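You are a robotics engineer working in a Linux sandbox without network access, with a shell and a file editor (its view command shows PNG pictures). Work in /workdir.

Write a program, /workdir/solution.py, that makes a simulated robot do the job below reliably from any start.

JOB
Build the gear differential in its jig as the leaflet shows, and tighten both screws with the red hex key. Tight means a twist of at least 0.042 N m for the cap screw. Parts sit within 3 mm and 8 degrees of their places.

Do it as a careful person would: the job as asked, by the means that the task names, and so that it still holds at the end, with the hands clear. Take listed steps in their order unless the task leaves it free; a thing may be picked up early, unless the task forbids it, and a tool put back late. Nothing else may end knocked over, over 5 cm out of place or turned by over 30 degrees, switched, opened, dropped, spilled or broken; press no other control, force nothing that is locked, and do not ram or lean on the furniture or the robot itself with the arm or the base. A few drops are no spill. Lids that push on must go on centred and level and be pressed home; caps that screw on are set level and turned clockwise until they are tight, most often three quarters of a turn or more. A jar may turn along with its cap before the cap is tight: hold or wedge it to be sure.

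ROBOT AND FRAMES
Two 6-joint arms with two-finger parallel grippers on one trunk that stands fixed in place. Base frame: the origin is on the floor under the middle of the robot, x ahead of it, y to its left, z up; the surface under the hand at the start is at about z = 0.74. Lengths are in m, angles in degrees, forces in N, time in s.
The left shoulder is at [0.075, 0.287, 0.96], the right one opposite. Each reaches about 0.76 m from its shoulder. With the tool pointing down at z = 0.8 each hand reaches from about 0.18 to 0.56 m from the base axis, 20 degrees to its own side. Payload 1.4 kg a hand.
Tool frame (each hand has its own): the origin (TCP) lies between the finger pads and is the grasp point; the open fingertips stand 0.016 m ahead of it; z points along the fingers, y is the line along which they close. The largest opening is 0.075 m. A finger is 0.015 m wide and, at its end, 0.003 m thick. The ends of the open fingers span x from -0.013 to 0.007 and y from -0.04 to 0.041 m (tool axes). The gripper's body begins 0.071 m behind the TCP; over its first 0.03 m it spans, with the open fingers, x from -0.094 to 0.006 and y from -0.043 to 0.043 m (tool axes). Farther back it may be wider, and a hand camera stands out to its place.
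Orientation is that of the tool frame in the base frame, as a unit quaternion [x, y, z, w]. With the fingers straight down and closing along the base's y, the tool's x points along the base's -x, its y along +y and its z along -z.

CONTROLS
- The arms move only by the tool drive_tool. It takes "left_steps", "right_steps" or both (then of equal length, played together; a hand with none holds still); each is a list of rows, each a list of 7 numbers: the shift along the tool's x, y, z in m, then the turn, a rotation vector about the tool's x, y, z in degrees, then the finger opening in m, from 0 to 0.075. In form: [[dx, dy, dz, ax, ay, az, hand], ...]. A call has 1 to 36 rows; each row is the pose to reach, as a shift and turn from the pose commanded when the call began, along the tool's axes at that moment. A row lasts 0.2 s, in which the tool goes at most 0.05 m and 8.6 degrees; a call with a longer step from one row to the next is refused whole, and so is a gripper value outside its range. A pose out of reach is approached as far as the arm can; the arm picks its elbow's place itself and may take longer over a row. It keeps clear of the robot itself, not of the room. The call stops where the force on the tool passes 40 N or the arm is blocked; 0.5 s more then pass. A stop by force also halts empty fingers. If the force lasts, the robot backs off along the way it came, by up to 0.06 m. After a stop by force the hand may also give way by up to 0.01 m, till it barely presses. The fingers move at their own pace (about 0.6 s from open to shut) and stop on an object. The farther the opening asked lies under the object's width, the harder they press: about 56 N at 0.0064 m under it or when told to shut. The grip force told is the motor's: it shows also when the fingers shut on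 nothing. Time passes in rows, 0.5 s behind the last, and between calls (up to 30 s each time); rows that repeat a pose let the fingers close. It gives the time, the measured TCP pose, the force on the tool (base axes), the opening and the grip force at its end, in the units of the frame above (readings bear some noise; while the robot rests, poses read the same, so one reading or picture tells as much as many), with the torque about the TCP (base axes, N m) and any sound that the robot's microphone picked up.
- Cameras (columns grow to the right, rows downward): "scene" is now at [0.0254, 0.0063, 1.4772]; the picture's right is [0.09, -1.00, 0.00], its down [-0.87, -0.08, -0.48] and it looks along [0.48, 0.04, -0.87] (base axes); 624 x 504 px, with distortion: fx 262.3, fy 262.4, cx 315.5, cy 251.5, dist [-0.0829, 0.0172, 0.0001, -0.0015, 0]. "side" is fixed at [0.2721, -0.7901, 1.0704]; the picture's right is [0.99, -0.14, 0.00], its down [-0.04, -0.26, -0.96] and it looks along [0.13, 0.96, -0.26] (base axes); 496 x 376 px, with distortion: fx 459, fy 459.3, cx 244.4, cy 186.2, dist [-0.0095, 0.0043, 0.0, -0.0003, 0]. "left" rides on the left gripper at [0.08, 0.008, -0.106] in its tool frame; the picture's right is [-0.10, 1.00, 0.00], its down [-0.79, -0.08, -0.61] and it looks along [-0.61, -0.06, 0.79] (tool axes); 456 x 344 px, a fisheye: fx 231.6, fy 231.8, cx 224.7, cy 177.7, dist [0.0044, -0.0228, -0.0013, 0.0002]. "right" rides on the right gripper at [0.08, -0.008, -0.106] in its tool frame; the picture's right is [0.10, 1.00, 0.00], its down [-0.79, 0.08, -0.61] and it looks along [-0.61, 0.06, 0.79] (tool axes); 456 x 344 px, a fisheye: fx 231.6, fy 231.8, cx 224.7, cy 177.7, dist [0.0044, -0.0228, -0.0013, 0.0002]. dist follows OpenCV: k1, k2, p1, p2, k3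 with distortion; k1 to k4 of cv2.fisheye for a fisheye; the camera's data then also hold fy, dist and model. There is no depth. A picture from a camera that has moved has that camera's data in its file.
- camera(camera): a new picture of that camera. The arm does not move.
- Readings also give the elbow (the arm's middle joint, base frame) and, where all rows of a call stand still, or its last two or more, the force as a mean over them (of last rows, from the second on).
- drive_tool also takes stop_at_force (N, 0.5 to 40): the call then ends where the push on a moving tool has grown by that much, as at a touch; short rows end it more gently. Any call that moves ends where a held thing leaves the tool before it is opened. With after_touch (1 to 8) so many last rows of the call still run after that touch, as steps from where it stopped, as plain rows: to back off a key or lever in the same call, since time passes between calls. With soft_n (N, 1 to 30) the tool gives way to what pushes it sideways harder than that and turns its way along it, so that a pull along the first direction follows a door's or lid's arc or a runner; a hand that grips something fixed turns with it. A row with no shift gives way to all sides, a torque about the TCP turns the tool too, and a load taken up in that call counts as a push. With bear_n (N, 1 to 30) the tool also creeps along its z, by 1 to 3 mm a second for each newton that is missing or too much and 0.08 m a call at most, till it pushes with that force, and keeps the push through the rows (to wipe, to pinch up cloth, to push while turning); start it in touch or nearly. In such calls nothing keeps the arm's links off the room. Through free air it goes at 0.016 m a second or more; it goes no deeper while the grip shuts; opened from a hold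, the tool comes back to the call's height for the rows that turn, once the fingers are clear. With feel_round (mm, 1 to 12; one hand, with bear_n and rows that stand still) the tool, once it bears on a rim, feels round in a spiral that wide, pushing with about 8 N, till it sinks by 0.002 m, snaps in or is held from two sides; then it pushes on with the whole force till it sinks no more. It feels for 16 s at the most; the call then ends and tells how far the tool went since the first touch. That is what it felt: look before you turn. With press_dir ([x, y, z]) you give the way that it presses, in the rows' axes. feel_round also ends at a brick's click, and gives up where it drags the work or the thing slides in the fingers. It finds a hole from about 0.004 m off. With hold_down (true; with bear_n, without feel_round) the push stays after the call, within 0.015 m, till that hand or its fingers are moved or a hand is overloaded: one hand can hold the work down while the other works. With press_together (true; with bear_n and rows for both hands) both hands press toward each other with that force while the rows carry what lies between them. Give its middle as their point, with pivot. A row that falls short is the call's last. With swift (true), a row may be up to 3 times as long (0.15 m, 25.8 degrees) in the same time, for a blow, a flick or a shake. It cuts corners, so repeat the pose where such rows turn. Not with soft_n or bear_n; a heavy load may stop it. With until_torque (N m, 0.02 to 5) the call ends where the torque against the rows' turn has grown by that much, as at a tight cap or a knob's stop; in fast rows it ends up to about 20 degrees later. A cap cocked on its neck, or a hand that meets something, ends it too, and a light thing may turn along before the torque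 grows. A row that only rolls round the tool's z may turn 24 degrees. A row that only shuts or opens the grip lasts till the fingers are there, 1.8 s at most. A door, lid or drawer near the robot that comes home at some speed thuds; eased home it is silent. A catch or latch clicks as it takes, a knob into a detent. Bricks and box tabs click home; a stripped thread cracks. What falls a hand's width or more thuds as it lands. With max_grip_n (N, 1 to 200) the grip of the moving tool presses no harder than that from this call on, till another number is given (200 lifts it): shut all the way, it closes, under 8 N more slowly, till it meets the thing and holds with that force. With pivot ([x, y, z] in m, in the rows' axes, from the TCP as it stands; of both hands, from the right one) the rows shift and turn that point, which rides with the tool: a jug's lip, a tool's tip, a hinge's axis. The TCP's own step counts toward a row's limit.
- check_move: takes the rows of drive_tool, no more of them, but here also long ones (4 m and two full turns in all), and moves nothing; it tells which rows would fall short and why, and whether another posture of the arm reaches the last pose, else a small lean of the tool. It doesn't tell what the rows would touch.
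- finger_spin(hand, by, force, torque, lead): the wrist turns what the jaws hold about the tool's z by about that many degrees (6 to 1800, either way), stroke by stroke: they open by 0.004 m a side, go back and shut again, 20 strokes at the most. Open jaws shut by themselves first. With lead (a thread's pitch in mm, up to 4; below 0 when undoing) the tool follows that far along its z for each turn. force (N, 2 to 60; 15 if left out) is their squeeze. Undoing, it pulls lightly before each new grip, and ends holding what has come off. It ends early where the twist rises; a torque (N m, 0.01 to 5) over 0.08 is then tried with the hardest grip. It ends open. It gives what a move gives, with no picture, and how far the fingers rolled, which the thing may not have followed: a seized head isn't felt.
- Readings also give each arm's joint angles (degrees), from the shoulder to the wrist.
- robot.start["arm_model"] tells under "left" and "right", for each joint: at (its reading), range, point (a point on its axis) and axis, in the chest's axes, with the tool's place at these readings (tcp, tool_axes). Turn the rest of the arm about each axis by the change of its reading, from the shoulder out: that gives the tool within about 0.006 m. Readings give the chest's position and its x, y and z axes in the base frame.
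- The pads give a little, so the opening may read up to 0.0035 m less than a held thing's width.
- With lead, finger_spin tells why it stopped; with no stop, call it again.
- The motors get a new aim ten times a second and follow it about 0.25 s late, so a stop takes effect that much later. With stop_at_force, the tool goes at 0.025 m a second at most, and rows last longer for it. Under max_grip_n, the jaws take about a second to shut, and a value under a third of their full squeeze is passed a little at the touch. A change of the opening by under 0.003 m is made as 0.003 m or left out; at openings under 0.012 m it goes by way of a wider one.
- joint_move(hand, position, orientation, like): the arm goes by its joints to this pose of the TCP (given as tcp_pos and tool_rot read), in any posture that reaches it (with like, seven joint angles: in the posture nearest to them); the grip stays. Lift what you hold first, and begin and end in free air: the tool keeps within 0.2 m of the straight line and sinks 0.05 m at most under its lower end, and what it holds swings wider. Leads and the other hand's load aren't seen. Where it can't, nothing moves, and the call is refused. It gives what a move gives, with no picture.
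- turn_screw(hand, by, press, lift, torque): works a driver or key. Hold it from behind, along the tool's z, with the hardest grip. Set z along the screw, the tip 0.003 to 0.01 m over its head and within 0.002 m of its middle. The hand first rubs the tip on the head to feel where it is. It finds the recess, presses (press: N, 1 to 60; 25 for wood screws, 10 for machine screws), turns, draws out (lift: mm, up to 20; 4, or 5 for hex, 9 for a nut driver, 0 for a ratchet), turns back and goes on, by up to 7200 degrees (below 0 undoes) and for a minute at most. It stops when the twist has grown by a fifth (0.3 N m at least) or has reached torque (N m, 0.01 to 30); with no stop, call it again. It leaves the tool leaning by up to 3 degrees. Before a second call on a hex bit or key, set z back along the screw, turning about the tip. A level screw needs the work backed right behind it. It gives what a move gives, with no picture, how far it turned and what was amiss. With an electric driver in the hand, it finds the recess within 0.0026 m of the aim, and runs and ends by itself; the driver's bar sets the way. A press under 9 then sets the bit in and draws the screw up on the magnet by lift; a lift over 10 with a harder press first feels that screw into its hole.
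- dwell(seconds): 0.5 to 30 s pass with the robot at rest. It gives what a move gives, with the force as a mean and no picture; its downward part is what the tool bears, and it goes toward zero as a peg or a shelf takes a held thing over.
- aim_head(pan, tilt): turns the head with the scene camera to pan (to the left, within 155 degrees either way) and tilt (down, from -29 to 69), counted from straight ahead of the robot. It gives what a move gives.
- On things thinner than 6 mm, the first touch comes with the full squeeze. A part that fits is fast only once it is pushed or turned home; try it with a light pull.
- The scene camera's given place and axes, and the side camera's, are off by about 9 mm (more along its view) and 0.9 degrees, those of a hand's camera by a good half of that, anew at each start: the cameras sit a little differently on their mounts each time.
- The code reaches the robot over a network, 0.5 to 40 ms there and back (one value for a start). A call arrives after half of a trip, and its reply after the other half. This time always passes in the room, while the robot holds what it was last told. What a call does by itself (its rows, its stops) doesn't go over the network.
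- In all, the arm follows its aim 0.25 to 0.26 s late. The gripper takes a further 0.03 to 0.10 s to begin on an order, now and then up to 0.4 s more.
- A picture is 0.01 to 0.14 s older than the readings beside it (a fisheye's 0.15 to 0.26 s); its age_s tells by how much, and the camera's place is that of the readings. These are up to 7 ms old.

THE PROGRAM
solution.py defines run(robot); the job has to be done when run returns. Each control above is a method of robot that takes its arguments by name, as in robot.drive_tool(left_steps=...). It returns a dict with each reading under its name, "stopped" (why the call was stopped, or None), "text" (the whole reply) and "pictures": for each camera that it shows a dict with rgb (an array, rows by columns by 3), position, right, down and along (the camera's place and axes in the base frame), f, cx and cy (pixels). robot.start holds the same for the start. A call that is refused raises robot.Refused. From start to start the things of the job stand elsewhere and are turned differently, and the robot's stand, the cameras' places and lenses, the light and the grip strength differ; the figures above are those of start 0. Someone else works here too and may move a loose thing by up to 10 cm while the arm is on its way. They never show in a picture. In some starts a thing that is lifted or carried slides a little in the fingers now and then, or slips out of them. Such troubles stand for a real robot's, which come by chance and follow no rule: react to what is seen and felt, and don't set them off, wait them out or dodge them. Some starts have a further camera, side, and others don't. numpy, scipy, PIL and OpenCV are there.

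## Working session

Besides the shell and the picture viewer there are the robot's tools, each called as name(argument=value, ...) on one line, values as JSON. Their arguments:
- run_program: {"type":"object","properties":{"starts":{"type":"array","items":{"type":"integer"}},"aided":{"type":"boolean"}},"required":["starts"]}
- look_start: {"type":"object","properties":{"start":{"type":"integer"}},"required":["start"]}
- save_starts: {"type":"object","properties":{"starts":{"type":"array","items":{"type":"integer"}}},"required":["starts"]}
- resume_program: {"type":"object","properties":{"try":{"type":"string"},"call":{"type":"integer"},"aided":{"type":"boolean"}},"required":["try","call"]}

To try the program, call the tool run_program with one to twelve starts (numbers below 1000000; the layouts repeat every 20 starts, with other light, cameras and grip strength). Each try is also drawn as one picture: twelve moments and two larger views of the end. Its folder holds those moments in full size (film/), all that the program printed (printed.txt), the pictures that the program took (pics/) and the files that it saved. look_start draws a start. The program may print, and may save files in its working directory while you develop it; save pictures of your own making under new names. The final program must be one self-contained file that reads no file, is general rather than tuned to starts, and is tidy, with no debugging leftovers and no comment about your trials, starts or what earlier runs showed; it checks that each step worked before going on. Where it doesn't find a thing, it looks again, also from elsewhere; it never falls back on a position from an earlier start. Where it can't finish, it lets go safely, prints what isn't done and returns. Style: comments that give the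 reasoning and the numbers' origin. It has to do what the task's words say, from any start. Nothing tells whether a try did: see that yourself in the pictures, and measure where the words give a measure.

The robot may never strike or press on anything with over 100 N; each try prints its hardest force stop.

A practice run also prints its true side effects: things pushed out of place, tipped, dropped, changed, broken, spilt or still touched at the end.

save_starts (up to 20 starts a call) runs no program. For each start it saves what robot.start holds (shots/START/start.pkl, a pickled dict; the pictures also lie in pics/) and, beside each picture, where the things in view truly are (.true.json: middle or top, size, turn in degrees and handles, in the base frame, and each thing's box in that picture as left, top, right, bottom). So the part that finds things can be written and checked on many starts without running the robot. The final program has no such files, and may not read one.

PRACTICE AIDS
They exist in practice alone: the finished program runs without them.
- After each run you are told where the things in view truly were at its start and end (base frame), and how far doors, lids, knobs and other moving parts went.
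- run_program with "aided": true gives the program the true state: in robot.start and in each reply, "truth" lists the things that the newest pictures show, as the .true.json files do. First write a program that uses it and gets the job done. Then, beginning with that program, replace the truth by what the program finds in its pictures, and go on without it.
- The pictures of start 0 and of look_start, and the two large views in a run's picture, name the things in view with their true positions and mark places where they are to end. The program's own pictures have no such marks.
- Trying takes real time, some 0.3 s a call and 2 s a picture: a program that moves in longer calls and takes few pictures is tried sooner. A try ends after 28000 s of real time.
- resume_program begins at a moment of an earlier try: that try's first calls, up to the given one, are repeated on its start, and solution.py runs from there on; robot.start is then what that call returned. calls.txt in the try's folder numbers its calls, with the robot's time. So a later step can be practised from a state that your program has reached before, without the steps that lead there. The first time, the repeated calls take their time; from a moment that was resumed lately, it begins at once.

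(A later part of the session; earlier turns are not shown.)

```bash
cd /workdir && cat src/h_find.py src/i_stock.py
```

```text
# ---------------------------------------------------------------------------- finding things

def tones(rgb):
    """Log brightness, red over green and green over blue: shade shifts mostly the first."""
    c = np.log(np.maximum(np.asarray(rgb, np.float32), 0) + 12)
    return np.stack([c[..., 1], c[..., 0] - c[..., 1], c[..., 1] - c[..., 2]], -1)


def within(polygon, xy, margin):
    """Whether points lie inside a convex polygon by at least the margin."""
    inward = unit(np.roll(polygon, 1, 0) - polygon)[:, ::-1] * [1, -1]
    inward *= np.sign((polygon.mean(0) - polygon[0]) @ inward[0])
    return np.all([(xy - p) @ n > margin for p, n in zip(polygon, inward)], 0)


def furniture(view):
    """From a picture of the whole table: its outline, the jig and boards, and the leaflet as an obstacle."""
    step, corner = 0.002, np.array([0.05, -0.9])
    xy = corner + step * np.stack(np.indices((550, 900)), -1)
    px = view.project(np.concatenate([xy, np.full(xy.shape[:2] + (1,), TABLE + 0.008)], -1))
    light, red, yellow = np.moveaxis(tones(view.sample(px)) - tones(WOOD) * [1, 0, 0], -1, 0)
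    wood = (light > -0.7) & (red > 0.07) & (red < 0.3) & (yellow > 0.18) & (yellow < 0.6) & view.usable(px)
    wood = cv2.morphologyEx(wood.astype(np.uint8), cv2.MORPH_OPEN, np.ones((5, 5)))
    _, labels, stats, _ = cv2.connectedComponentsWithStats(wood)
    if len(stats) < 2:
        raise Trouble("the table is not in view")
    hull = cv2.convexHull(cv2.findNonZero(np.isin(labels, 1 + np.flatnonzero(stats[1:, 4] > 0.2 * stats[1:, 4].max())).astype(np.uint8)))
    table = cv2.fillConvexPoly(np.zeros_like(wood), hull, 1) > 0
    white = table & (light > -0.35) & (np.abs(red) < 0.08) & (yellow < 0.16)
    blue = table & (red < -0.1) & (yellow < 0)

    def rectangle(mask, kind, least):
        """The place, within 45 degrees of square, where the kind's outline has most of `mask` in it and least round it."""
        half, best = SHAPES[kind].hi[:2], (least, None)
        grid = step * (np.stack(np.indices((141, 141)), -1) - 70)
        for yaw in np.arange(-44, 45, 2) * RAD:
            out = (np.abs(grid @ rz(yaw)[:2, :2]) - half).max(-1)
            inner, outer = (out < 0) & (out > -0.025), (out > 0) & (out < 0.015)
            match = cv2.filter2D(mask.astype(np.float32), -1, inner / inner.sum() - outer / outer.sum())
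            if match.max() > best[0]:
                best = match.max(), frame([*xy.reshape(-1, 2)[match.argmax()], TABLE], rz(yaw))
        if best[1] is None:
            raise Trouble(f"no {kind} in view")
        return best[1], (np.abs((xy - best[1][:2, 3]) @ best[1][:2, :2]) - half).max(-1) < 0.02

    marks, boards = [Thing("jig", SHAPES["jig"], rectangle(blue, "jig", 0.3)[0])], []
    for _ in range(2):
        T, covered = rectangle(white & (xy[..., 0] < marks[0].T[0, 3] + 0.16), "gear board", 0.45)
        white &= ~covered
        # The green gasket and the blue bearing tell the flange board.
        boards.append(((covered & (red < -0.15)).sum(), T))
    marks += [Thing(name, SHAPES[name], T) for name, (_, T) in zip(MARKS[1:], sorted(boards, key=lambda b: b[0]))]
    for thing in marks:
        fit_thing(thing, [view], [], spread([3, 3, 0.01], [0.01, 0.01, 2]), (2, 2))
    print("marks", [((t.T[:2, 3] * 1e3).round(1), round(rotvec(t.T)[2] / RAD, 1)) for t in marks])  #dev

    # The leaflet is the large white patch that is left; its foot is the patch's longest edge that faces the robot.
    sheet = cv2.morphologyEx(white.astype(np.uint8), cv2.MORPH_OPEN, np.ones((3, 3)))
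    _, labels, stats, _ = cv2.connectedComponentsWithStats(sheet)
    walls = []
    if len(stats) > 1 and stats[1:, 4].max() * step ** 2 > 0.01:
        ring = cv2.convexHull(cv2.findNonZero((labels == 1 + stats[1:, 4].argmax()).astype(np.uint8)))
        ring = corner + step * cv2.approxPolyDP(ring, 4, True)[:, 0, ::-1]
        a, b = max(((a, b) for a, b in zip(ring, np.roll(ring, 1, 0)) if (a + b)[0] / 2 < ring[:, 0].mean()),
                   key=lambda edge: abs(edge[0][1] - edge[1][1]))
        half = max(norm(b - a) / MM / 2, 210) + 10
        # It stands 270 mm high and leans back by some 27 degrees; the block is a little steeper.
        block = Block("white", [(x, y, z) for z, front in ((0, -5), (280, 110)) for x, y in
                                ((front, -half), (220, -half), (220, half), (front, half))])
        walls = [Thing("leaflet", Shape([block], 20), frame([*(a + b) / 2, TABLE], rz(math.atan((a - b)[0] / (b - a)[1]))))]
    return corner + step * hull[:, 0, ::-1], marks, walls


def level(view, boards):
    """Corrects the camera's height, which is told too roughly for the scale, by the boards' known size."""
    for board in boards:
        ray, cov = board.centre() - view.T[:3, 3], spread(2, [0.3, 0.3, 1])
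        cov[:3, :3] += np.outer(ray, ray) * 0.04 ** 2
        fit_thing(board, [view], [], cov, (3, 2, 2))
    view.T = lifted(view.T, TABLE - np.mean([board.T[2, 3] for board in boards]))


# Ranges of the three tones, brightness counted from the wood's, that each colour takes in light and shade.
HUES = dict(orange=((-9, 9), (0.36, 9), (0.55, 9)), glare=((-0.2, 9), (0.1, 0.4), (0.3, 9)), red=((-9, 9), (0.7, 9), (-9, 0.5)),
            gold=((-1.2, 9), (0.1, 0.4), (0.5, 9)), brass=((-1.6, 9), (0.05, 0.45), (0.22, 9)),
            green=((-9, 9), (-9, -0.25), (0.05, 9)), cyan=((-9, 9), (-9, -0.18), (-9, 0.05)),
            grey=((-1.3, 9), (-0.08, 0.08), (-0.12, 0.15)), dark=((-9, -0.7), (-0.15, 0.2), (-0.2, 0.28)))
# Each kind's colours, the telling one first; the kinds that are easiest to tell come first.
LOOKS = {"key": ("red", "grey"), "case": ("orange", "glare"), "gasket": ("green",), "bearing": ("cyan", "grey"),
         "ring": ("dark", "grey"), "cross": ("gold", "brass", "dark", "grey"), "sun": ("grey", "dark"),
         "cup": ("brass",), "screw": ("dark", "grey")}


class Clues:
    """What a view shows that the table and the known things don't explain."""

    def __init__(self, view, marks, others, table):
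        self.view, self.cache, free, eye = view, {}, view.free > 0, view.T[:3, 3]
        self.rays = view.rays(np.stack(np.indices(free.shape)[::-1], -1)).astype(np.float32)
        painted, depth, which = np.zeros(view.rgb.shape, np.float32), np.zeros(free.shape), np.full(free.shape, 99)
        depth[free], painted[free], which[free] = trace(marks + others + view.own, eye, self.rays[free])
        window, bright = np.ones((5, 5)), tones(WOOD) * np.float32([1, 0, 0])
        self.valid = cv2.erode((which < len(marks)).astype(np.float32), window)
        self.tones, due = tones(view.smooth(0.6)) - bright, tones(painted) - bright
        beyond = ~within(table, eye[:2] + depth[..., None] * self.rays[..., :2], 0.015)
        flats = [(np.abs(painted - PAINT[paint]) < 1).all(-1) & ~beyond for paint in ("wood", "white", "blue")]
        # The arm's shadow and the lens's falloff change slowly across the picture, so they are taken out.
        seen = self.tones.copy()
        for flat in flats:
            plain = flat & (self.valid > 0) & (np.abs(self.tones - due) < [0.9, 0.12, 0.25]).all(-1)
            sums = cv2.GaussianBlur(np.dstack([(self.tones - due) * plain[..., None], plain]).astype(np.float32), (0, 0), 14)
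            seen[flat] -= (sums[..., :3] / (sums[..., 3:] + 0.01))[flat]
        # The fixtures' walls may show any grey, the jig's also its blue, and the room any grey or brown.
        rough, low, high = sum(flats) == 0, due.copy(), due.copy()
        low[rough], high[rough] = (-9, -0.03, -0.05), (9, 0.05, 0.1)
        low[rough & (which == 0)], high[beyond] = (-9, -0.6, -0.5), (9, 0.3, 0.6)
        off = seen - seen.clip(cv2.erode(low, window), cv2.dilate(high, window))
        # Wood in a thing's shadow is darker and yellower.
        shade = flats[0] * off[..., 0].clip(-0.9, 0)
        off -= shade[..., None] * np.float32([0.7, -0.04, -0.2])
        self.odd = 1 - np.exp(-((off / [0.22, 0.12, 0.2]) ** 2).sum(-1) ** 2).astype(np.float32)
        self.telling = 1 - 0.8 * cv2.dilate(rough.astype(np.float32), window)

    def hide(self, thing):
        mask = np.zeros(self.valid.shape, np.uint8)
        cv2.fillConvexPoly(mask, cv2.convexHull(self.view.project(apply(thing.T, thing.shape.skin)).astype(np.int32)), 1)
        near = mask > 0
        mask[near] = trace([thing], self.view.T[:3, 3], self.rays[near])[2] >= 0
        self.valid[cv2.dilate(mask, np.ones((7, 7))) > 0] = 0

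    def evidence(self, hues):
        """For each pixel from -1, surely not, to 1, surely a thing of these colours."""
        if hues not in self.cache:
            fits = 0
            for low, high in (np.float32(HUES[hue]).T for hue in hues):
                off = (self.tones - self.tones.clip(low, high)) / np.float32([0.2, 0.06, 0.1])
                fits = np.maximum(fits, np.exp(-(off ** 2).sum(-1)))
            self.cache = {hues: self.odd * (1.3 * fits - 0.3) - (1 - self.odd) * (1 - fits + 0.4 * fits * self.telling)}
        return self.valid * self.cache[hues]

    def at(self, picture, pts):
        px = self.view.project(pts).astype(np.float32)
        return cv2.remap(picture, px.reshape(-1, px.shape[-2], 2), None, cv2.INTER_LINEAR).reshape(px.shape[:-1] + picture.shape[2:])


# How many times a kind looks nearly the same in one turn about its axis (0: from all sides), and in how many
# of those it truly is the same.
FOLDS = {"case": (0, 2), "sun": (0, 0), "cross": (4, 4), "gasket": (0, 4), "ring": (0, 4), "bearing": (0, 0),
         "cup": (0, 2), "screw": (0, 0), "key": (2, 2)}
REVERSIBLE = ("cross", "gasket")


def attitudes(folds, most):
    """Orientations about 15 degrees apart, tilted by up to `most` degrees."""
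    found = []
    for tilt in np.arange(0, most + 1, 15) * RAD:
        for way in np.linspace(0, 2 * math.pi, max(1, round(24 * math.sin(tilt))), endpoint=False):
            found += [rz(way) @ ry(tilt) @ rz(spin * RAD - way) for spin in (range(0, 360 // folds, 15) if folds else (0,))]
    return np.array(found)


def across(ray):
    """Two axes square to a ray that points down."""
    side = unit(np.cross(ray, X))
    return np.array([side, np.cross(unit(ray), side)])


class Finder:
    """Finds loose parts in views whose cameras are known: by colour, then by silhouette, then by edges."""

    def __init__(self, views, marks, others, table, near=(0.45, 0), reach=0.62):
        self.known = marks + others
        self.clues = [Clues(view, marks, others, table) for view in views]
        x, y = (np.arange(c - reach, c + reach, 0.003) for c in near[:2])
        self.floor = np.stack(np.meshgrid(x[(x > 0.1) & (x < 0.78)], y, [TABLE], indexing="ij"), -1)[:, :, 0]
        self.open = within(table, self.floor[..., :2], 0.01)

    def spots(self, kind, count):
        """The places where most views agree on a patch of the kind's telling colour and size."""
        shape, votes = SHAPES[kind], []
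        size = min(shape.hi[1], 0.014)
        maps = []
        for clue in self.clues:
            seen, blur = clue.evidence(LOOKS[kind][:1]).clip(0), max(1, 0.6 * size * clue.view.f[0] / 0.25)
            maps.append(cv2.GaussianBlur(seen, (0, 0), blur) - 0.8 * cv2.GaussianBlur(seen, (0, 0), 4 * blur))
        heights = np.r_[0.006, 0.015, shape.skin[:, 2].mean() + np.array([0, 0.008, 0.016])]
        for height in heights:
            total, weight = 0, 0.5
            for clue, picture in zip(self.clues, maps):
                pts = self.floor + height * Z
                near = np.minimum(1, (0.27 / norm(pts - clue.view.T[:3, 3], axis=-1)) ** 3)
                seen, valid = np.moveaxis(clue.at(np.dstack([picture, clue.valid]), pts), -1, 0)
                total, weight = total + near * seen, weight + near * valid
            votes.append(total / weight * self.open)
        level, votes, found = np.argmax(votes, 0), np.max(votes, 0), []
        while len(found) < count and votes.max() > 0.03:
            i = np.unravel_index(votes.argmax(), votes.shape)
            found.append(self.floor[i] + heights[level[i]] * Z)
            print("   spot", kind, (found[-1] * 1e3).round(0), votes.max().round(2))  #dev
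            votes[norm(self.floor - self.floor[i], axis=-1) < shape.radius + 0.003] = 0
        return found

    def witnesses(self, point, radius):
        """Up to five clues that show the point well, from sides as different as may be."""
        ball = point + radius * np.r_[np.eye(3), -np.eye(3), [[0, 0, 0]]]
        pool = [(clue.at(clue.valid, ball).mean() * 0.25 / norm(clue.view.T[:3, 3] - point), clue) for clue in self.clues]
        chosen = []
        while pool and len(chosen) < 5:
            def worth(entry):
                ways = [unit(clue.view.T[:3, 3] - point) for clue in [entry[1]] + chosen]
                return entry[0] * min([1] + [0.3 + 2 * norm(way - ways[0]) for way in ways[1:]])
            best = max(pool, key=worth)
            if worth(best) < 0.2:
                break
            pool.remove(best)
            chosen.append(best[1])
        return chosen

    def poses(self, kind, point, clues):
        """Poses near `point`, the best first, by how well their silhouettes and dark patches match the clues."""
        shape, turns = SHAPES[kind], attitudes(FOLDS[kind][0], 180 if kind == "sun" else 105)
        anchor = shape.skin.mean(0)
        cell = min(0.0032, norm(shape.skin - anchor, axis=1).max() / 11.4)
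        grains = np.stack(np.meshgrid(*[np.arange(lo, hi + cell / 2, 0.6 * cell) for lo, hi in zip(shape.lo, shape.hi)]), -1).reshape(-1, 3)
        grains = grains[(np.abs(shape.distance(grains) + 0.5 * cell) < 0.6 * cell) & (norm(grains - anchor, axis=1) < 12.4 * cell)]
        light, grains = tones(shape.colour)[np.abs([p.distance(grains) for p in shape.pieces]).argmin(0), 0], grains - anchor
        reach = math.ceil((0.006 + 0.4 * shape.radius) / cell)
        # Whatever its attitude, a part rests on the table, a board or a stand: 0 to 20 mm up.
        shifts = np.stack(np.meshgrid(*[np.arange(-reach, reach + 1) * cell] * 2, np.arange(0, 0.0201, max(0.002, cell))), -1).reshape(-1, 3)
        rests = np.c_[np.tile(point[:2], (len(turns), 1)), TABLE - (turns[:, 2] @ (shape.skin - anchor).T).min(1)]
        total, area = np.zeros((len(turns), len(shifts)), np.float32), 0
        for clue in clues:
            eye = clue.view.T[:3, 3]
            ray, axes, span = unit(point - eye), across(point - eye), 3 * reach + 12
            pts = point + cell * (np.stack(np.indices((2 * span + 1,) * 2), -1) - span) @ axes
            seen, bright = clue.at(clue.evidence(LOOKS[kind]), pts), clue.at(clue.tones[..., 0].copy(), pts)
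            bright = seen.clip(0) * (bright - (bright * seen.clip(0)).sum() / (seen.clip(0).sum() + 1e-6)).clip(-1, 1)
            windows = np.lib.stride_tricks.sliding_window_view(np.dstack([seen, bright]), (25, 25), (0, 1)).reshape(-1, 1250)
            masks = np.zeros((len(turns), 2, 625), np.float32)
            for mask, R in zip(masks, turns):
                order = np.argsort(-grains @ (ray @ R))
                cells = np.rint(grains[order] @ (axes @ R / cell).T + 12).astype(int) @ [25, 1]
                mask[0, cells], mask[1, cells] = 1, light[order]
                mask[1] -= mask[0] * mask[1].sum() / mask[0].sum()
            weight, seen_as = norm(point - eye) ** -2, np.r_[axes * norm(point - eye) / cell, [ray]]
            offsets = seen_as @ shifts.T
            for row, rest, match in zip(total, rests, masks.reshape(-1, 1250) @ windows.T):
                places = offsets + (seen_as @ (rest - eye))[:, None]
                u, v = (places[:2] / places[2] + 3 * reach + 0.5).astype(int).clip(0, 6 * reach)
                row += weight * match[u * (6 * reach + 1) + v]
            area += weight * masks[:, 0].sum(1).mean()
        best = total.max(1) / area
        best += 0.25 - max(0.1, best.max())
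        while best.max() > 0:
            # Most parts stand upright, so that is tried first.
            i = (best + (turns[:, 2, 2] > 0.999) * (best > 0)).argmax()
            yield frame(rests[i] + shifts[total[i].argmax()], turns[i]) @ frame(-anchor)
            ways = turns[:, :, 2] @ turns[i][:, 2]
            best[(np.abs(ways) if kind in REVERSIBLE else ways) > (0.98 if turns[i, 2, 2] > 0.999 else 0.93)] = 0

    def refine(self, thing, views):
        """Fits a part's edges. Returns the share of them that shows, and the covariance of its pose."""
        rough, true = FOLDS[thing.name]
        fit_thing(thing, views, self.known, spread(2, 6), (3, 3, 2))
        if true and not rough:
            spins = [thing.at(thing.T @ frame(R=rz(a * RAD))) for a in range(0, 360 // true, 9)]
            scores = np.array([agreement([Edges(view, t, self.known, 200) for view in views]) for t in spins])
            peaks = np.argsort(-scores * (scores >= np.maximum(np.roll(scores, 1), np.roll(scores, -1))))[:3]
            thing.T = max((spins[i] for i in peaks), key=lambda t: fit_thing(t, views, self.known, spread(2, 5), (3, 2))[0]).T
        score, cov = fit_thing(thing, views, self.known, spread(2, 5), (2, 2))
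        # A part that stands level is known better than pictures can tell.
        slant = np.cross(thing.T[:3, 2], Z) * np.sign(thing.T[2, 2])
        if norm(slant) < 8 * RAD:
            level = thing.at(nudge(thing.T @ frame(thing.shape.mid), np.r_[0, 0, 0, slant]) @ frame(-thing.shape.mid))
            fit = fit_thing(level, views, self.known, spread(2, [0.3, 0.3, 3]), (2, 2))
            if fit[0] > score - 0.02 - 0.06 * (1 - norm(slant) / (8 * RAD)):
                thing.T, (score, cov) = level.T, fit
        if thing.name in REVERSIBLE and thing.T[2, 2] < 0:
            thing.T = thing.T @ frame(2 * thing.shape.mid, rx(math.pi))
        return score, cov

    def cover(self, thing, clues):
        """The evidence within a part's silhouette, less the like evidence just outside it, as a share of its
        area, and how many views' worth of that area is not hidden."""
        grid, total, area, shown = 1.3 * thing.shape.radius * (np.stack(np.indices((61, 61)), -1) / 30 - 1), 0, 1e-9, 0
        for clue in clues:
            eye = clue.view.T[:3, 3]
            pts = thing.centre() + grid @ across(thing.centre() - eye)
            inside = (trace([thing], eye, unit(pts - eye).reshape(-1, 3))[2] >= 0).reshape(61, 61)
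            rim = (cv2.dilate(inside.astype(np.uint8), np.ones((9, 9))) > 0) & ~inside
            seen, weight = clue.at(clue.evidence(LOOKS[thing.name]), pts), norm(thing.centre() - eye) ** -2
            total += weight * (seen[inside].sum() - seen[rim].clip(0).sum())
            valid = clue.at(clue.valid, pts)[inside].sum()
            area, shown = area + weight * (valid + 0.1 * inside.sum()), shown + valid / (inside.sum() + 1)
        return total / area, shown

    def find(self, kind, count=1):
        """Up to `count` parts of a kind, each with its merit (0.7 to 1.2 for true ones) and its pose's covariance."""
        found = []
        for point in self.spots(kind, 3 * count + 1):
            sure = [thing for merit, thing, _ in found if merit > 0.8]
            if len(sure) >= count or any(norm(thing.centre() - point) < thing.shape.radius for thing in sure):
                continue
            clues, fits = self.witnesses(point, SHAPES[kind].hi[1]), []
            for T in itertools.islice(self.poses(kind, point, clues), 8) if len(clues) > 1 else ():
                if len(fits) >= 4 and max(fit[0] for fit in fits) > 0.75:
                    break
                thing = Thing(kind, SHAPES[kind], T)
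                score, cov = self.refine(thing, [clue.view for clue in clues])
                # It has to rest on something, without sinking into anything.
                rest = min([lowest(thing) - TABLE] + [apart(thing, other) for other in self.known])
                cover, shown = self.cover(thing, clues)
                misfit = 0.04 * max(0, rest / MM - 2) + 0.08 * max(0, -rest / MM - 1.5)
                fits.append(((score + 0.4 * cover) * min(1, 0.5 + 0.2 * shown) - misfit, thing, cov))
                print("     pose %.2f %.2f -> %.2f" % (cover, score, fits[-1][0]), len(clues), round(shown, 1), (thing.centre() * 1e3).round(1), "tilt %.0f -> %.0f" % (math.acos(T[2, 2]) / RAD, math.acos(thing.T[2, 2]) / RAD), "rest %.1f" % (rest * 1e3))  #dev
            if fits:
                found.append(max(fits, key=lambda fit: fit[0]))
        chosen = []
        for merit, thing, cov in sorted(found, key=lambda fit: -fit[0]):
            if merit > (0.6 if kind == "screw" else 0.45) and len(chosen) < count and all(apart(thing, c[1]) > -0.003 for c in chosen):
                chosen.append((merit, thing, cov))
        for _, thing, _ in chosen:
            self.known = self.known + [Thing(f"{kind} {len(self.known)}", thing.shape, thing.T)]
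            for clue in self.clues:
                clue.hide(thing)
        return chosen


# ---------------------------------------------------------------------------- keeping track of the parts

# Where each hand looks round its board, mirrored for the right one: offset (m), course, slope, distance.
SURVEY = ((0, -0.07, -10, 15, 0.27), (0.09, -0.05, -45, 25, 0.23), (-0.09, -0.05, -80, 15, 0.23),
          (-0.08, 0.09, 20, 5, 0.23), (0.07, 0.09, 50, 25, 0.23))
WIDER = ((0, -0.17, -60, 20, 0.22), (0.13, -0.17, -30, 25, 0.22), (-0.11, -0.14, -110, 15, 0.22), (0.14, 0.04, 0, 25, 0.2),
         (0, 0.16, 70, 20, 0.22), (-0.12, 0.05, 80, 10, 0.2), (0, 0, 40, 20, 0.2))
PRESENT = 0.2  # share of its edges that a part shows at its place; where it is not, less than 0.11 seem to show


class Stock(Cell):
    """Finds the fixtures and the parts, and finds parts again that have been moved or dropped."""

    def __init__(self, robot):
        super().__init__(robot)
        self.table, self.last_seen, self.sightings = None, {}, {}

    def find_furniture(self):
        for hand in self.hands:
            self.park(hand)
        for pan, tilt in ((0, 60), (0, 52), (15, 66), (-15, 56)):
            self.left.call("aim_head", pan=pan, tilt=tilt)
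            self.left.call("dwell", seconds=0.6)
            view = View(self.robot.camera(camera="scene")["pictures"]["scene"])
            view.balance()
            try:
                level(view, furniture(view)[1][1:])
                self.table, (jig, *boards), self.walls = furniture(view)
                break
            except Trouble as trouble:
                print(trouble)
        else:
            raise Trouble("the jig and the boards were not found")
        self.world.put(jig, spread(0.001, 0.001))
        for board in boards:
            self.world.put(board, spread([4, 4, 0.1], [0.02, 0.02, 2]))
        # The jig sets the frame, so the head camera's error, some 12 mm and a degree, is now the arms'.
        common = np.zeros((len(self.world.P), 6))
        for hand in self.hands:
            start = self.world.slot[hand.name].start + 6
            common[start:start + 6] = np.block([[np.eye(3), np.cross(np.eye(3), hand.chain.base - jig.centre()).T],
                                                [np.zeros((3, 3)), np.eye(3)]])
        self.world.P += common @ spread([12, 12, 0], [0, 0, 1.5]) @ common.T

    def survey(self, stations):
        """Views over the table with both hands."""
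        views = []
        for hand, side in ((self.left, 1), (self.right, -1)):
            board = max(MARKS[1:], key=lambda name: side * self.things[name].T[1, 3])
            self.park(self.other(hand))
            for x, y, course, slope, distance in stations:
                point = self.things[board].T[:3, 3] + [x, side * y, 0.008]
                views += self.behold(hand, point, side * course, slope, distance)
        self.park(self.right)
        # The first pictures were taken while the boards' places were still vague.
        for view in views:
            before = view.T
            locate_camera(view, [self.things[name] for name in MARKS], self.walls, spread(2, 0.5))
            view.own, view.cache = [t.at(view.T @ inv(before) @ t.T) for t in view.own], {}
        return views

    def seek(self, names, views, *area):
        """Enters those of the named parts that the views show. Returns the merit of each that was found."""
        others = self.walls + [t for t in self.things.values() if t.name not in MARKS + tuple(names)]
        finder, merits = Finder(views, [self.things[name] for name in MARKS], others, self.table, *area), {}
        for kind in LOOKS:
            wanted = [name for name in KIND if name in names and KIND[name] == kind]
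            found = finder.find(kind, len(wanted)) if wanted else []
            # Of the two suns, the one that is more head up goes in first.
            for name, (merit, thing, cov) in zip(wanted, sorted(found, key=lambda fit: -fit[1].T[2, 2])):
                name = wanted[-1] if kind == "sun" and thing.T[2, 2] < -0.5 and wanted[-1] not in merits and len(found) == 1 else name
                self.world.put(Thing(name, thing.shape, thing.T), cov + spread(0.5, 0.7))
                merits[name], self.last_seen[name], self.sightings[name] = merit, thing.centre(), views
                dev_thing(self, name, "found %.2f" % merit)  #dev
        for view in views:
            view.cache = {}
        return merits

    def take_stock(self):
        self.find_furniture()
        views = []
        for stations in (SURVEY, WIDER):
            views += self.survey(stations)
            self.seek([name for name in KIND if name not in self.things], views)
            if len(self.things) == len(KIND):
                break

    def look_round(self, point, turns, slope, distance, *wanted):
        """Views of a point with the nearer hand, from bearings turned by `turns` from the arm's own."""
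        hand = min(self.hands, key=lambda h: norm(h.chain.base - point))
        self.park(self.other(hand))
        return sum((self.behold(hand, point, bearing(hand, point) + turn, slope, distance, *wanted) for turn in turns), [])

    def hunt(self, name):
        """Looks for a part that is not at its place: nearby first, then all over the table."""
        self.world.forget(name)
        if name in self.last_seen:
            point = np.r_[self.last_seen[name][:2], TABLE + 0.01]
            views = self.look_round(point, (70, 25, -25, -70), 12, 0.25)
            if self.seek([name], views, point, 0.16).get(name, 0) > 0.6:
                return
            self.world.forget(name)
        views = []
        for stations in (SURVEY, WIDER):
            views += self.survey(stations)
            if self.seek([name], views):
                return
        raise Trouble(f"the {name} was not found")

    def study(self, name):
        """Finds a loose part's exact pose in close views."""
        for _ in range(3):
            if name not in self.things:
                self.hunt(name)
            thing = self.things[name]
            point = thing.centre()
            views = self.look_round(point, (-55, 55, 0), 25, 0.18, thing)
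            score = max([view.scores.get(name) or 0 for view in views], default=0)
            if score > PRESENT:
                older = [view for view in self.sightings.get(name, ()) if view.usable(view.project(point))]
                views += sorted(older, key=lambda view: norm(view.T[:3, 3] - point))[:2]
            # The search by silhouette knows only parts that lie low, not those on the assembly.
            if lowest(thing) < TABLE + 0.024 and self.seek([name], views, point, 0.018) or score > 2 * PRESENT:
                return self.things[name]
            self.world.forget(name)
        raise Trouble(f"the {name} can't be made out")
```

```bash
cd /workdir && cat src/j_handle.py
```

```text
# ---------------------------------------------------------------------------- taking parts

class Hold:
    """A way to hold a part: the point between the pads (mm along its axis), the width there, and how far the
    fingertips reach past that point; the squeeze, and the closing directions that work (degrees).

    Let go on the table within `sway` degrees of upright the part rights itself; it lies at a tilt of `lying`.
    """

    def __init__(self, height, width, past, sway=0, lying=90, force=200, turns=range(0, 360, 15), flip=False):
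        self.point, self.width, self.past = height * MM * Z, width * MM, past * MM
        self.sway, self.lying, self.force, self.turns = sway, lying, force, turns
        self.upright = rx(math.pi) if flip else np.eye(3)
        self.eased = max(self.width + 0.006, 0.014)  # the opening that lets go; under 12 mm the jaws swing wider

    def grip(self, turn, lean, depth=1.0, side=0.0):
        """The tool in the part's frame; `depth` scales the reach past the point, `side` (mm) moves it off the middle."""
        R = self.upright @ pointing([0, 0, 0], turn, lean)[:3, :3]
        return frame(self.point, R) @ frame([side * MM, 0, depth * self.past - 0.016])

    def tilt(self, R):
        """By how many degrees a part turned by R is off upright."""
        return math.acos(np.clip(R[2, :3] @ self.upright[:, 2], -1, 1)) / RAD

    def has(self, opening):
        """Whether the jaws' reading fits this part; the pads give by up to 2 mm."""
        return -0.003 < opening - self.width < 0.0015


HOLDS = {"case": Hold(31, 54, 8, 8), "lower sun": Hold(32, 28, 4.5, 0, 72),
         "cross": Hold(4.7, 27.8, 2.2, 25, turns=range(0, 360, 90)), "upper sun": Hold(9, 8, 8, 15, 108, flip=True),
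         "gasket": Hold(0.75, 54.2, 2.5, 25, force=6), "ring": Hold(16.5, 19.4, 5, 20),
         "first screw": Hold(16, 6.6, 3, 0, 84), "second screw": Hold(16, 6.6, 3, 0, 84),
         "key": Hold(86, 13.2, 20, turns=(0, 180)), "bearing": Hold(4.5, 31.8, 3.5, 25), "cup": Hold(12, 16, 6, 15)}
FALLEN_KEY = Hold(86, 54.5, 5, turns=(90, 270))  # lying flat, only the ends of its handle are free

# Where the full hold has no room, shallower ones and ones by a fingertip's corner may do: depth, side and cost.
VARIANTS = ((1, 0, 0), (0.6, 0, 0.8), (0.6, -3, 1.1), (0.6, 3, 1.1), (0.3, 0, 1.7), (0.3, -3.5, 2), (0.3, 3.5, 2))
LEANS = [*range(-130, -50, 10), *range(-50, 51, 5), *range(60, 131, 10)]

# `grip` is the tool in the part's frame, `opening` the jaws' on the way there, `place` where the part is to go.
Plan = collections.namedtuple("Plan", "cost hand hold grip opening place")


def backed(T, by):
    """The tool's pose T drawn back half upward and half along itself, square to the closing line."""
    way = Z - T[:3, 2]
    return lifted(T, by * unit(way - (way @ T[:3, 1]) * T[:3, 1]))


def likelier(view, old, new, scene):
    """Whether a picture's colours side with a thing's new pose wherever the old one would look different."""
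    px = view.project(np.concatenate([apply(t.T, t.shape.skin) for t in (old, new)]))
    px = np.stack(np.meshgrid(*np.linspace(px.min(0), px.max(0), 70).T), -1).reshape(-1, 2)
    px, rest = px[view.usable(px)], [t for t in scene if t.name != old.name]
    a, b = (trace([t] + rest, view.T[:3, 3], view.rays(px))[1] for t in (old, new))
    differ = norm(a - b, axis=1) > 60
    if differ.sum() < 40:
        return False
    seen = view.sample(px[differ])
    likelier.last = differ.sum(), (norm(seen - b[differ], axis=1) < norm(seen - a[differ], axis=1)).mean()  #dev
    return (norm(seen - b[differ], axis=1) < norm(seen - a[differ], axis=1)).mean() > 0.55


def slid(view, thing, tool, scene):
    """The pose and its covariance if a picture shows that a thing has slid between the pads, else None."""
    axes, before = np.kron(np.eye(2), tool[:3, :3]), agreement([Edges(view, thing, scene)])
    for size in (1, 2.5) if before < 0.3 else (1,):
        trial = thing.at(thing.T)
        slip = axes @ spread([1.5 * size, 0.3, 2 * size], [1, 5 * size, 1]) @ axes.T + spread([0, 0, 2 * size], 0)
        after, cov = fit_thing(trial, [view], scene, slip)
        likelier.last = None  #dev
        sure = after > max(0.35, before + 0.15) and likelier(view, thing, trial, scene)
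        if after > before + 0.1 or before < 0.3: print("   watch %.2f %.2f" % (before, after), (gap(trial.T, thing.T) * SC).round(1), likelier.last, "SLIP" * bool(sure))  #dev
        if sure:
            return trial.T, cov
    return None


class Handler(Stock):
    """Plans grips, picks parts up with them, and puts them down."""

    def __init__(self, robot):
        super().__init__(robot)
        self.homes, self.tried = {}, []

    def strain(self, hand, T, *more):
        """How awkward a working pose is for the arm, from 0; infinite if it or one of `more` is out of reach."""
        q = hand.joints_for(T, 5 * RAD)
        if q is None or any(hand.joints_for(pose, 4 * RAD) is None for pose in more):
            return math.inf
        spare = np.minimum(q - hand.chain.lo, hand.chain.hi - q)
        spare[0], spare[2] = spare[0] + 10 * RAD, q[2] - hand.chain.crank - 15 * RAD
        return (np.maximum(0, 1 - spare / (25 * RAD)) ** 2).sum() + 0.1 * abs(q[5]) + 0.3 * abs(q[4])

    def crowding(self, hand, T, fingers, name):
        """How close a working pose comes to other things than the named one, from 0 to 2.3; infinite if it touches."""
        q = hand.joints_for(T, 2 * RAD)
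        room = -1 if q is None else self.room(hand, q, fingers, None, (name, "left", "right"), far=0.009)
        return 1.5 * (math.exp(-room / 0.0025) + math.exp(-room / 0.0007)) if room > 0.0003 else math.inf

    def plan(self, thing, uses):
        """The cheapest Plan for taking a thing, or None.

        `uses(hand, grip)` lists what the job can do with a grip, each as its cost and the thing's pose at its place.
        Reach is quickly checked and room slowly, so room is checked in the order of the other costs.
        """
        hold = FALLEN_KEY if thing.name == "key" and thing.T[2, 2] < 0.7 else HOLDS[thing.name]
        options, best, least = [], None, 2.0
        for hand, lean, turn in itertools.product(self.hands, LEANS, hold.turns):
            grip = hold.grip(turn, lean)
            T = thing.T @ grip
            if T[2, 2] < -0.4 and abs(T[2, 1]) < 0.62:
                cost = self.strain(hand, T, backed(T, 0.05), lifted(T, 0.04)) + abs(lean) / 25 + 2 * (1 + T[2, 2])
                # A way that was tried before has failed, so one at least 25 degrees from it is preferred.
                cost += sum(1.5 for who, R in self.tried if who is hand and (R * T[:3, :3]).sum() > 2.8)
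                options += [(cost + more + variant[2], hand, (turn, lean, *variant[:2]), place)
                            for more, place in (uses(hand, grip) if cost < math.inf else ()) for variant in VARIANTS]
        openings = {min(0.075, max(0.014, hold.width + gap)): cost for gap, cost in ((0.016, 0), (0.009, 0.3))}
        swept = {opening: finger_shape(hold.width, opening) for opening in [*openings, hold.eased]}
        loose, takes, leaves = finger_shape(hold.width + 0.003), {}, {}

        def taking(hand, T):
            fingers, palm, _ = hand.body(T, loose)
            if apart(fingers, thing, 0.002) > 0.0001 and apart(palm, thing, 0.005) > 0.004:
                for opening, cost in openings.items():
                    cost += self.crowding(hand, T, swept[opening], thing.name)
                    if cost < math.inf and self.crowding(hand, backed(T, 0.016), swept[opening], thing.name) < math.inf:
                        yield cost, opening

        for cost, hand, way, place in sorted(options, key=lambda option: option[0]):
            if best and cost + 0.6 * least > best.cost:
                break
            grip = hold.grip(*way)
            if (hand, way) not in takes:
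                takes[hand, way] = min(taking(hand, thing.T @ grip), default=(math.inf, None))
            tight, opening = takes[hand, way]
            if opening:
                key = hand, *(place @ grip).round(4).ravel()
                if key not in leaves:
                    leaves[key] = self.crowding(hand, place @ grip, swept[hold.eased], thing.name)
                tight += leaves[key]
                least = min(least, tight)
                if cost + tight < (best.cost if best else math.inf):
                    best = Plan(cost + tight, hand, hold, grip, opening, place)
        return best

    def placing(self, places, rise):
        """The `uses` for `plan` when a thing is to come down from `rise` above to any of some poses."""
        rated = {}

        def uses(hand, grip):
            for place in places:
                T = place @ grip
                key = hand, *T.round(4).ravel()
                if key not in rated:
                    rated[key] = self.strain(hand, T, lifted(T, rise))
                if rated[key] < math.inf:
                    yield rated[key], place
        return uses

    def free_spots(self, name):
        """Two bare places on the table, as far from other things as may be, that both hands reach well."""
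        xy = np.stack(np.meshgrid(np.arange(0.22, 0.52, 0.02), np.arange(-0.16, 0.17, 0.02)), -1).reshape(-1, 2)
        xy = xy[within(self.table, xy, 0.05)]
        pts = np.c_[xy, np.full(len(xy), TABLE + 0.005)]
        clear = np.min([norm(xy[:, None] - apply(t.T, t.shape.skin[::3])[:, :2], axis=2).min(1)
                        for t in [*self.things.values(), *self.walls] if t.name != name], 0)
        clear[np.min([self.things[mark].distance(pts) for mark in MARKS], 0) < 0] = 0
        cost = 6 * np.exp(-clear / 0.035) + [sum(min(1.5, self.strain(
            hand, pointing(p + 0.04 * Z, bearing(hand, p)))) for hand in self.hands) for p in pts]
        first = pts[cost.argmin()]
        return first, pts[(cost + 9 * (norm(pts - first, axis=1) < 0.09)).argmin()]

    def resting(self, thing, most=4):
        """The `uses` for `plan` when a thing is to be put on a free spot: upright if that can be done, else lying."""
        hold, spots, rated = HOLDS[thing.name], self.free_spots(thing.name), {}

        def rest(spot, roll, pitch, grip):
            T = pointing(spot, roll, pitch) @ inv(grip)
            return lifted(T, np.r_[(spot - thing.at(T).centre())[:2], TABLE - lowest(thing.at(T))])

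        def ways(hand, grip):
            for pitch in range(-60, 61, 5):
                tilt = hold.tilt(pointing(Z, 0, pitch) @ inv(grip))
                cost = tilt / 25 + 3 * (hold.sway == 0) if tilt < hold.sway + 2.6 else 5 if abs(tilt - hold.lying) < 8 else None
                for i, roll in itertools.product(range(2), range(0, 360, 20)) if cost is not None else ():
                    T = rest(spots[i], roll, pitch, grip) @ grip
                    yield cost + i + 2 * (1 + T[2, 2]) + self.strain(hand, T, lifted(T, 0.04), backed(T, 0.04)), i, roll, pitch

        def uses(hand, grip):
            key = hand, *(grip[2, :3]).round(3)
            if key not in rated:
                # The best way of each quarter turn, as the room may rule some out.
                found = sorted(way for way in ways(hand, grip) if way[0] < math.inf)
                rated[key] = sorted({(way[1], way[2] // 40): way for way in found[::-1]}.values())[:most]
            return [(cost, rest(spots[i], roll, pitch, grip)) for cost, i, roll, pitch in rated[key]]
        return uses

    def confirm(self, hand, thing):
        score = self.look(hand, thing).scores[thing.name]
        if score is not None and score < 0.13:
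            raise Trouble(f"the {thing.name} is no longer where it was")

    def take(self, thing, plan):
        """Picks a thing up and lifts it clear of whatever it stood in."""
        _, hand, hold, grip, opening, _ = plan
        dev_plan(thing, plan)  #dev
        allow, near = np.r_[0.7 * MM, 0.7 * MM, 1.0 * MM, [1.5 * RAD] * 3], min(hold.past, 0.01) + 0.014
        self.park(self.other(hand))
        hand.jaws, hand.hold = opening, hold
        self.tried.append((hand, (thing.T @ grip)[:3, :3]))
        self.travel(hand, backed(thing.T @ grip, 0.045))
        self.confirm(hand, thing)
        hand.slide(backed(thing.T @ grip, near))
        self.confirm(hand, thing)
        hand.settle(backed(thing.T @ grip, near), thing.centre(), allow * [2, 2, 4, 1, 1, 1], 3)
        hand.slide(backed(thing.T @ grip, 0.002), 0.008)
        for _ in range(2):
            self.look(hand, thing)
            hand.settle(thing.T @ grip, apply(thing.T, hold.point), allow)
        hand.grip(0, hold.force)
        print("gripped", hand.opening, (gap(hand.tool(), thing.T @ grip) * SC).round(1))  #dev
        self.homes[thing.name], self.sightings[thing.name] = thing.T.copy(), []
        for board in MARKS[1:]:
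            self.world.loosen(self.things[board], spread([0.2, 0.2, 0], [0, 0, 0.1]))
        if not hold.has(hand.opening):
            hand.grip(opening)
            self.world.loosen(thing, spread(1.5, 3))
            raise Trouble(f"the grip on the {thing.name} failed")

        # The pads centre the part and square it; a round one keeps its turn about its own axis.
        held = inv(hand.tool()) @ thing.T
        point, axis, turn = apply(held, hold.point), held[:3, 2], np.cross(held[:3, :3] @ grip[:3, 1], Y)
        turn -= (turn @ axis) * axis * (len(hold.turns) > 4)
        thing.T = hand.tool() @ frame(point * [1, 0, 1], rot(turn)) @ frame(-point) @ held
        axes = np.kron(np.eye(2), hand.tool()[:3, :3])
        self.world.put(thing, axes @ spread([0.4, 0.5, 0.4], [1.5, 1, 1.5]) @ axes.T, hand)
        self.look(hand, thing)
        hand.withdraw(lifted(hand.tool(), 0.048 if thing.name == "key" else 0.035))
        self.watch(hand, True)
        print("in hand", hand.opening, (gap(inv(hand.tool()) @ thing.T @ grip, np.eye(4)) * SC).round(1))  #dev

    def watch(self, hand, measure=False):
        """Looks, and checks in that picture that the held part has not slid in the fingers.

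        The hand's camera always sees the part from the same side, so its errors would add up from picture to
        picture; the part is measured anew only where it has plainly moved, or if that is asked for.
        """
        thing = self.world.held(hand)
        if not hand.hold.has(hand.opening):
            raise Trouble(f"the {thing.name} has slipped out")
        view = self.look(hand)
        moved = slid(view, thing, hand.tool(), self.world.scene(hand))
        if moved:
            thing.T, hand.unsure = moved[0], True
            self.world.put(thing, moved[1] + spread(0.2, 0.5), hand)
        elif measure:
            self.world.measure(hand, view, thing, PRESENT)
        view.cache = {}

    def observe(self, hand, point):
        """Has the other hand look at the held part near `point`; the holding hand's camera can't tell its distance."""
        thing, other = self.world.held(hand), self.other(hand)
        self.watch(hand)
        ray, cov = unit(thing.centre() - (hand.tool() @ hand.eye())[:3, 3]), spread(0.4, [1, 1, 0.5])
        cov[:3, :3] += np.outer(ray, ray) * (2 * MM) ** 2
        self.world.loosen(thing, cov)
        before = self.world.grips[thing.name][1]  #dev
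        # Hands get closest side by side, so the part is viewed near the picture's edge.
        for course, slope in ((0, 20), (25, 35), (-25, 35)):
            views = self.behold(other, point, course, slope, 0.26, thing, across=-math.copysign(0.9, other.chain.base[1]))
            if views and (views[0].scores[thing.name] or 0) > 0.35:
                break
        self.watch(hand, True)
        print("   observed", (gap(thing.T, hand.tool() @ before) * SC).round(1), "at point", ((apply(thing.T @ inv(hand.tool() @ before), point) - point) * 1e3).round(1))  #dev
        self.park(other)
        hand.unsure = False

    def let_go(self, hand, T, cov, rise=0.04):
        """Opens the fingers, takes the part to be at T from now on, and draws the hand up."""
        thing = self.world.held(hand)
        hand.grip(hand.hold.eased)
        thing.T, hand.unsure = T.copy(), False
        self.world.put(thing, cov)
        self.last_seen[thing.name] = thing.centre()
        hand.withdraw(backed(hand.tool(), rise))

    def set_down(self, hand, T):
        """Stands the held thing down at T, on the table or a board."""
        thing = self.world.held(hand)

        def goal(up):
            return lifted(T @ inv(self.world.grips[thing.name][1]), up)

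        self.travel(hand, goal(0.035))
        self.watch(hand)
        hand.slide(goal(0.005), 0.01)
        self.watch(hand)
        hand.settle(goal(0.003), T[:3, 3], np.r_[3 * MM, 3 * MM, 1.5 * MM, [1.5 * RAD] * 3], 4)
        hand.touch_down(thing.centre(), lowest(thing) - lowest(thing.at(T)) + 0.001, 1)
        print("   set down", (gap(thing.T, T) * SC).round(1))  #dev
        self.let_go(hand, thing.T, spread(2, 5))

    def put_aside(self, hand):
        """Puts the held thing on a free spot, or failing that where it was taken from."""
        thing, grip = self.world.held(hand), inv(self.load(hand)[1])
        fingers = finger_shape(hand.hold.width, hand.hold.eased)
        rests = [(cost + self.crowding(hand, T @ grip, fingers, thing.name), T) for cost, T in self.resting(thing, 12)(hand, grip)]
        self.set_down(hand, min(rests + [(20, self.homes[thing.name])], key=lambda rest: rest[0])[1])
```

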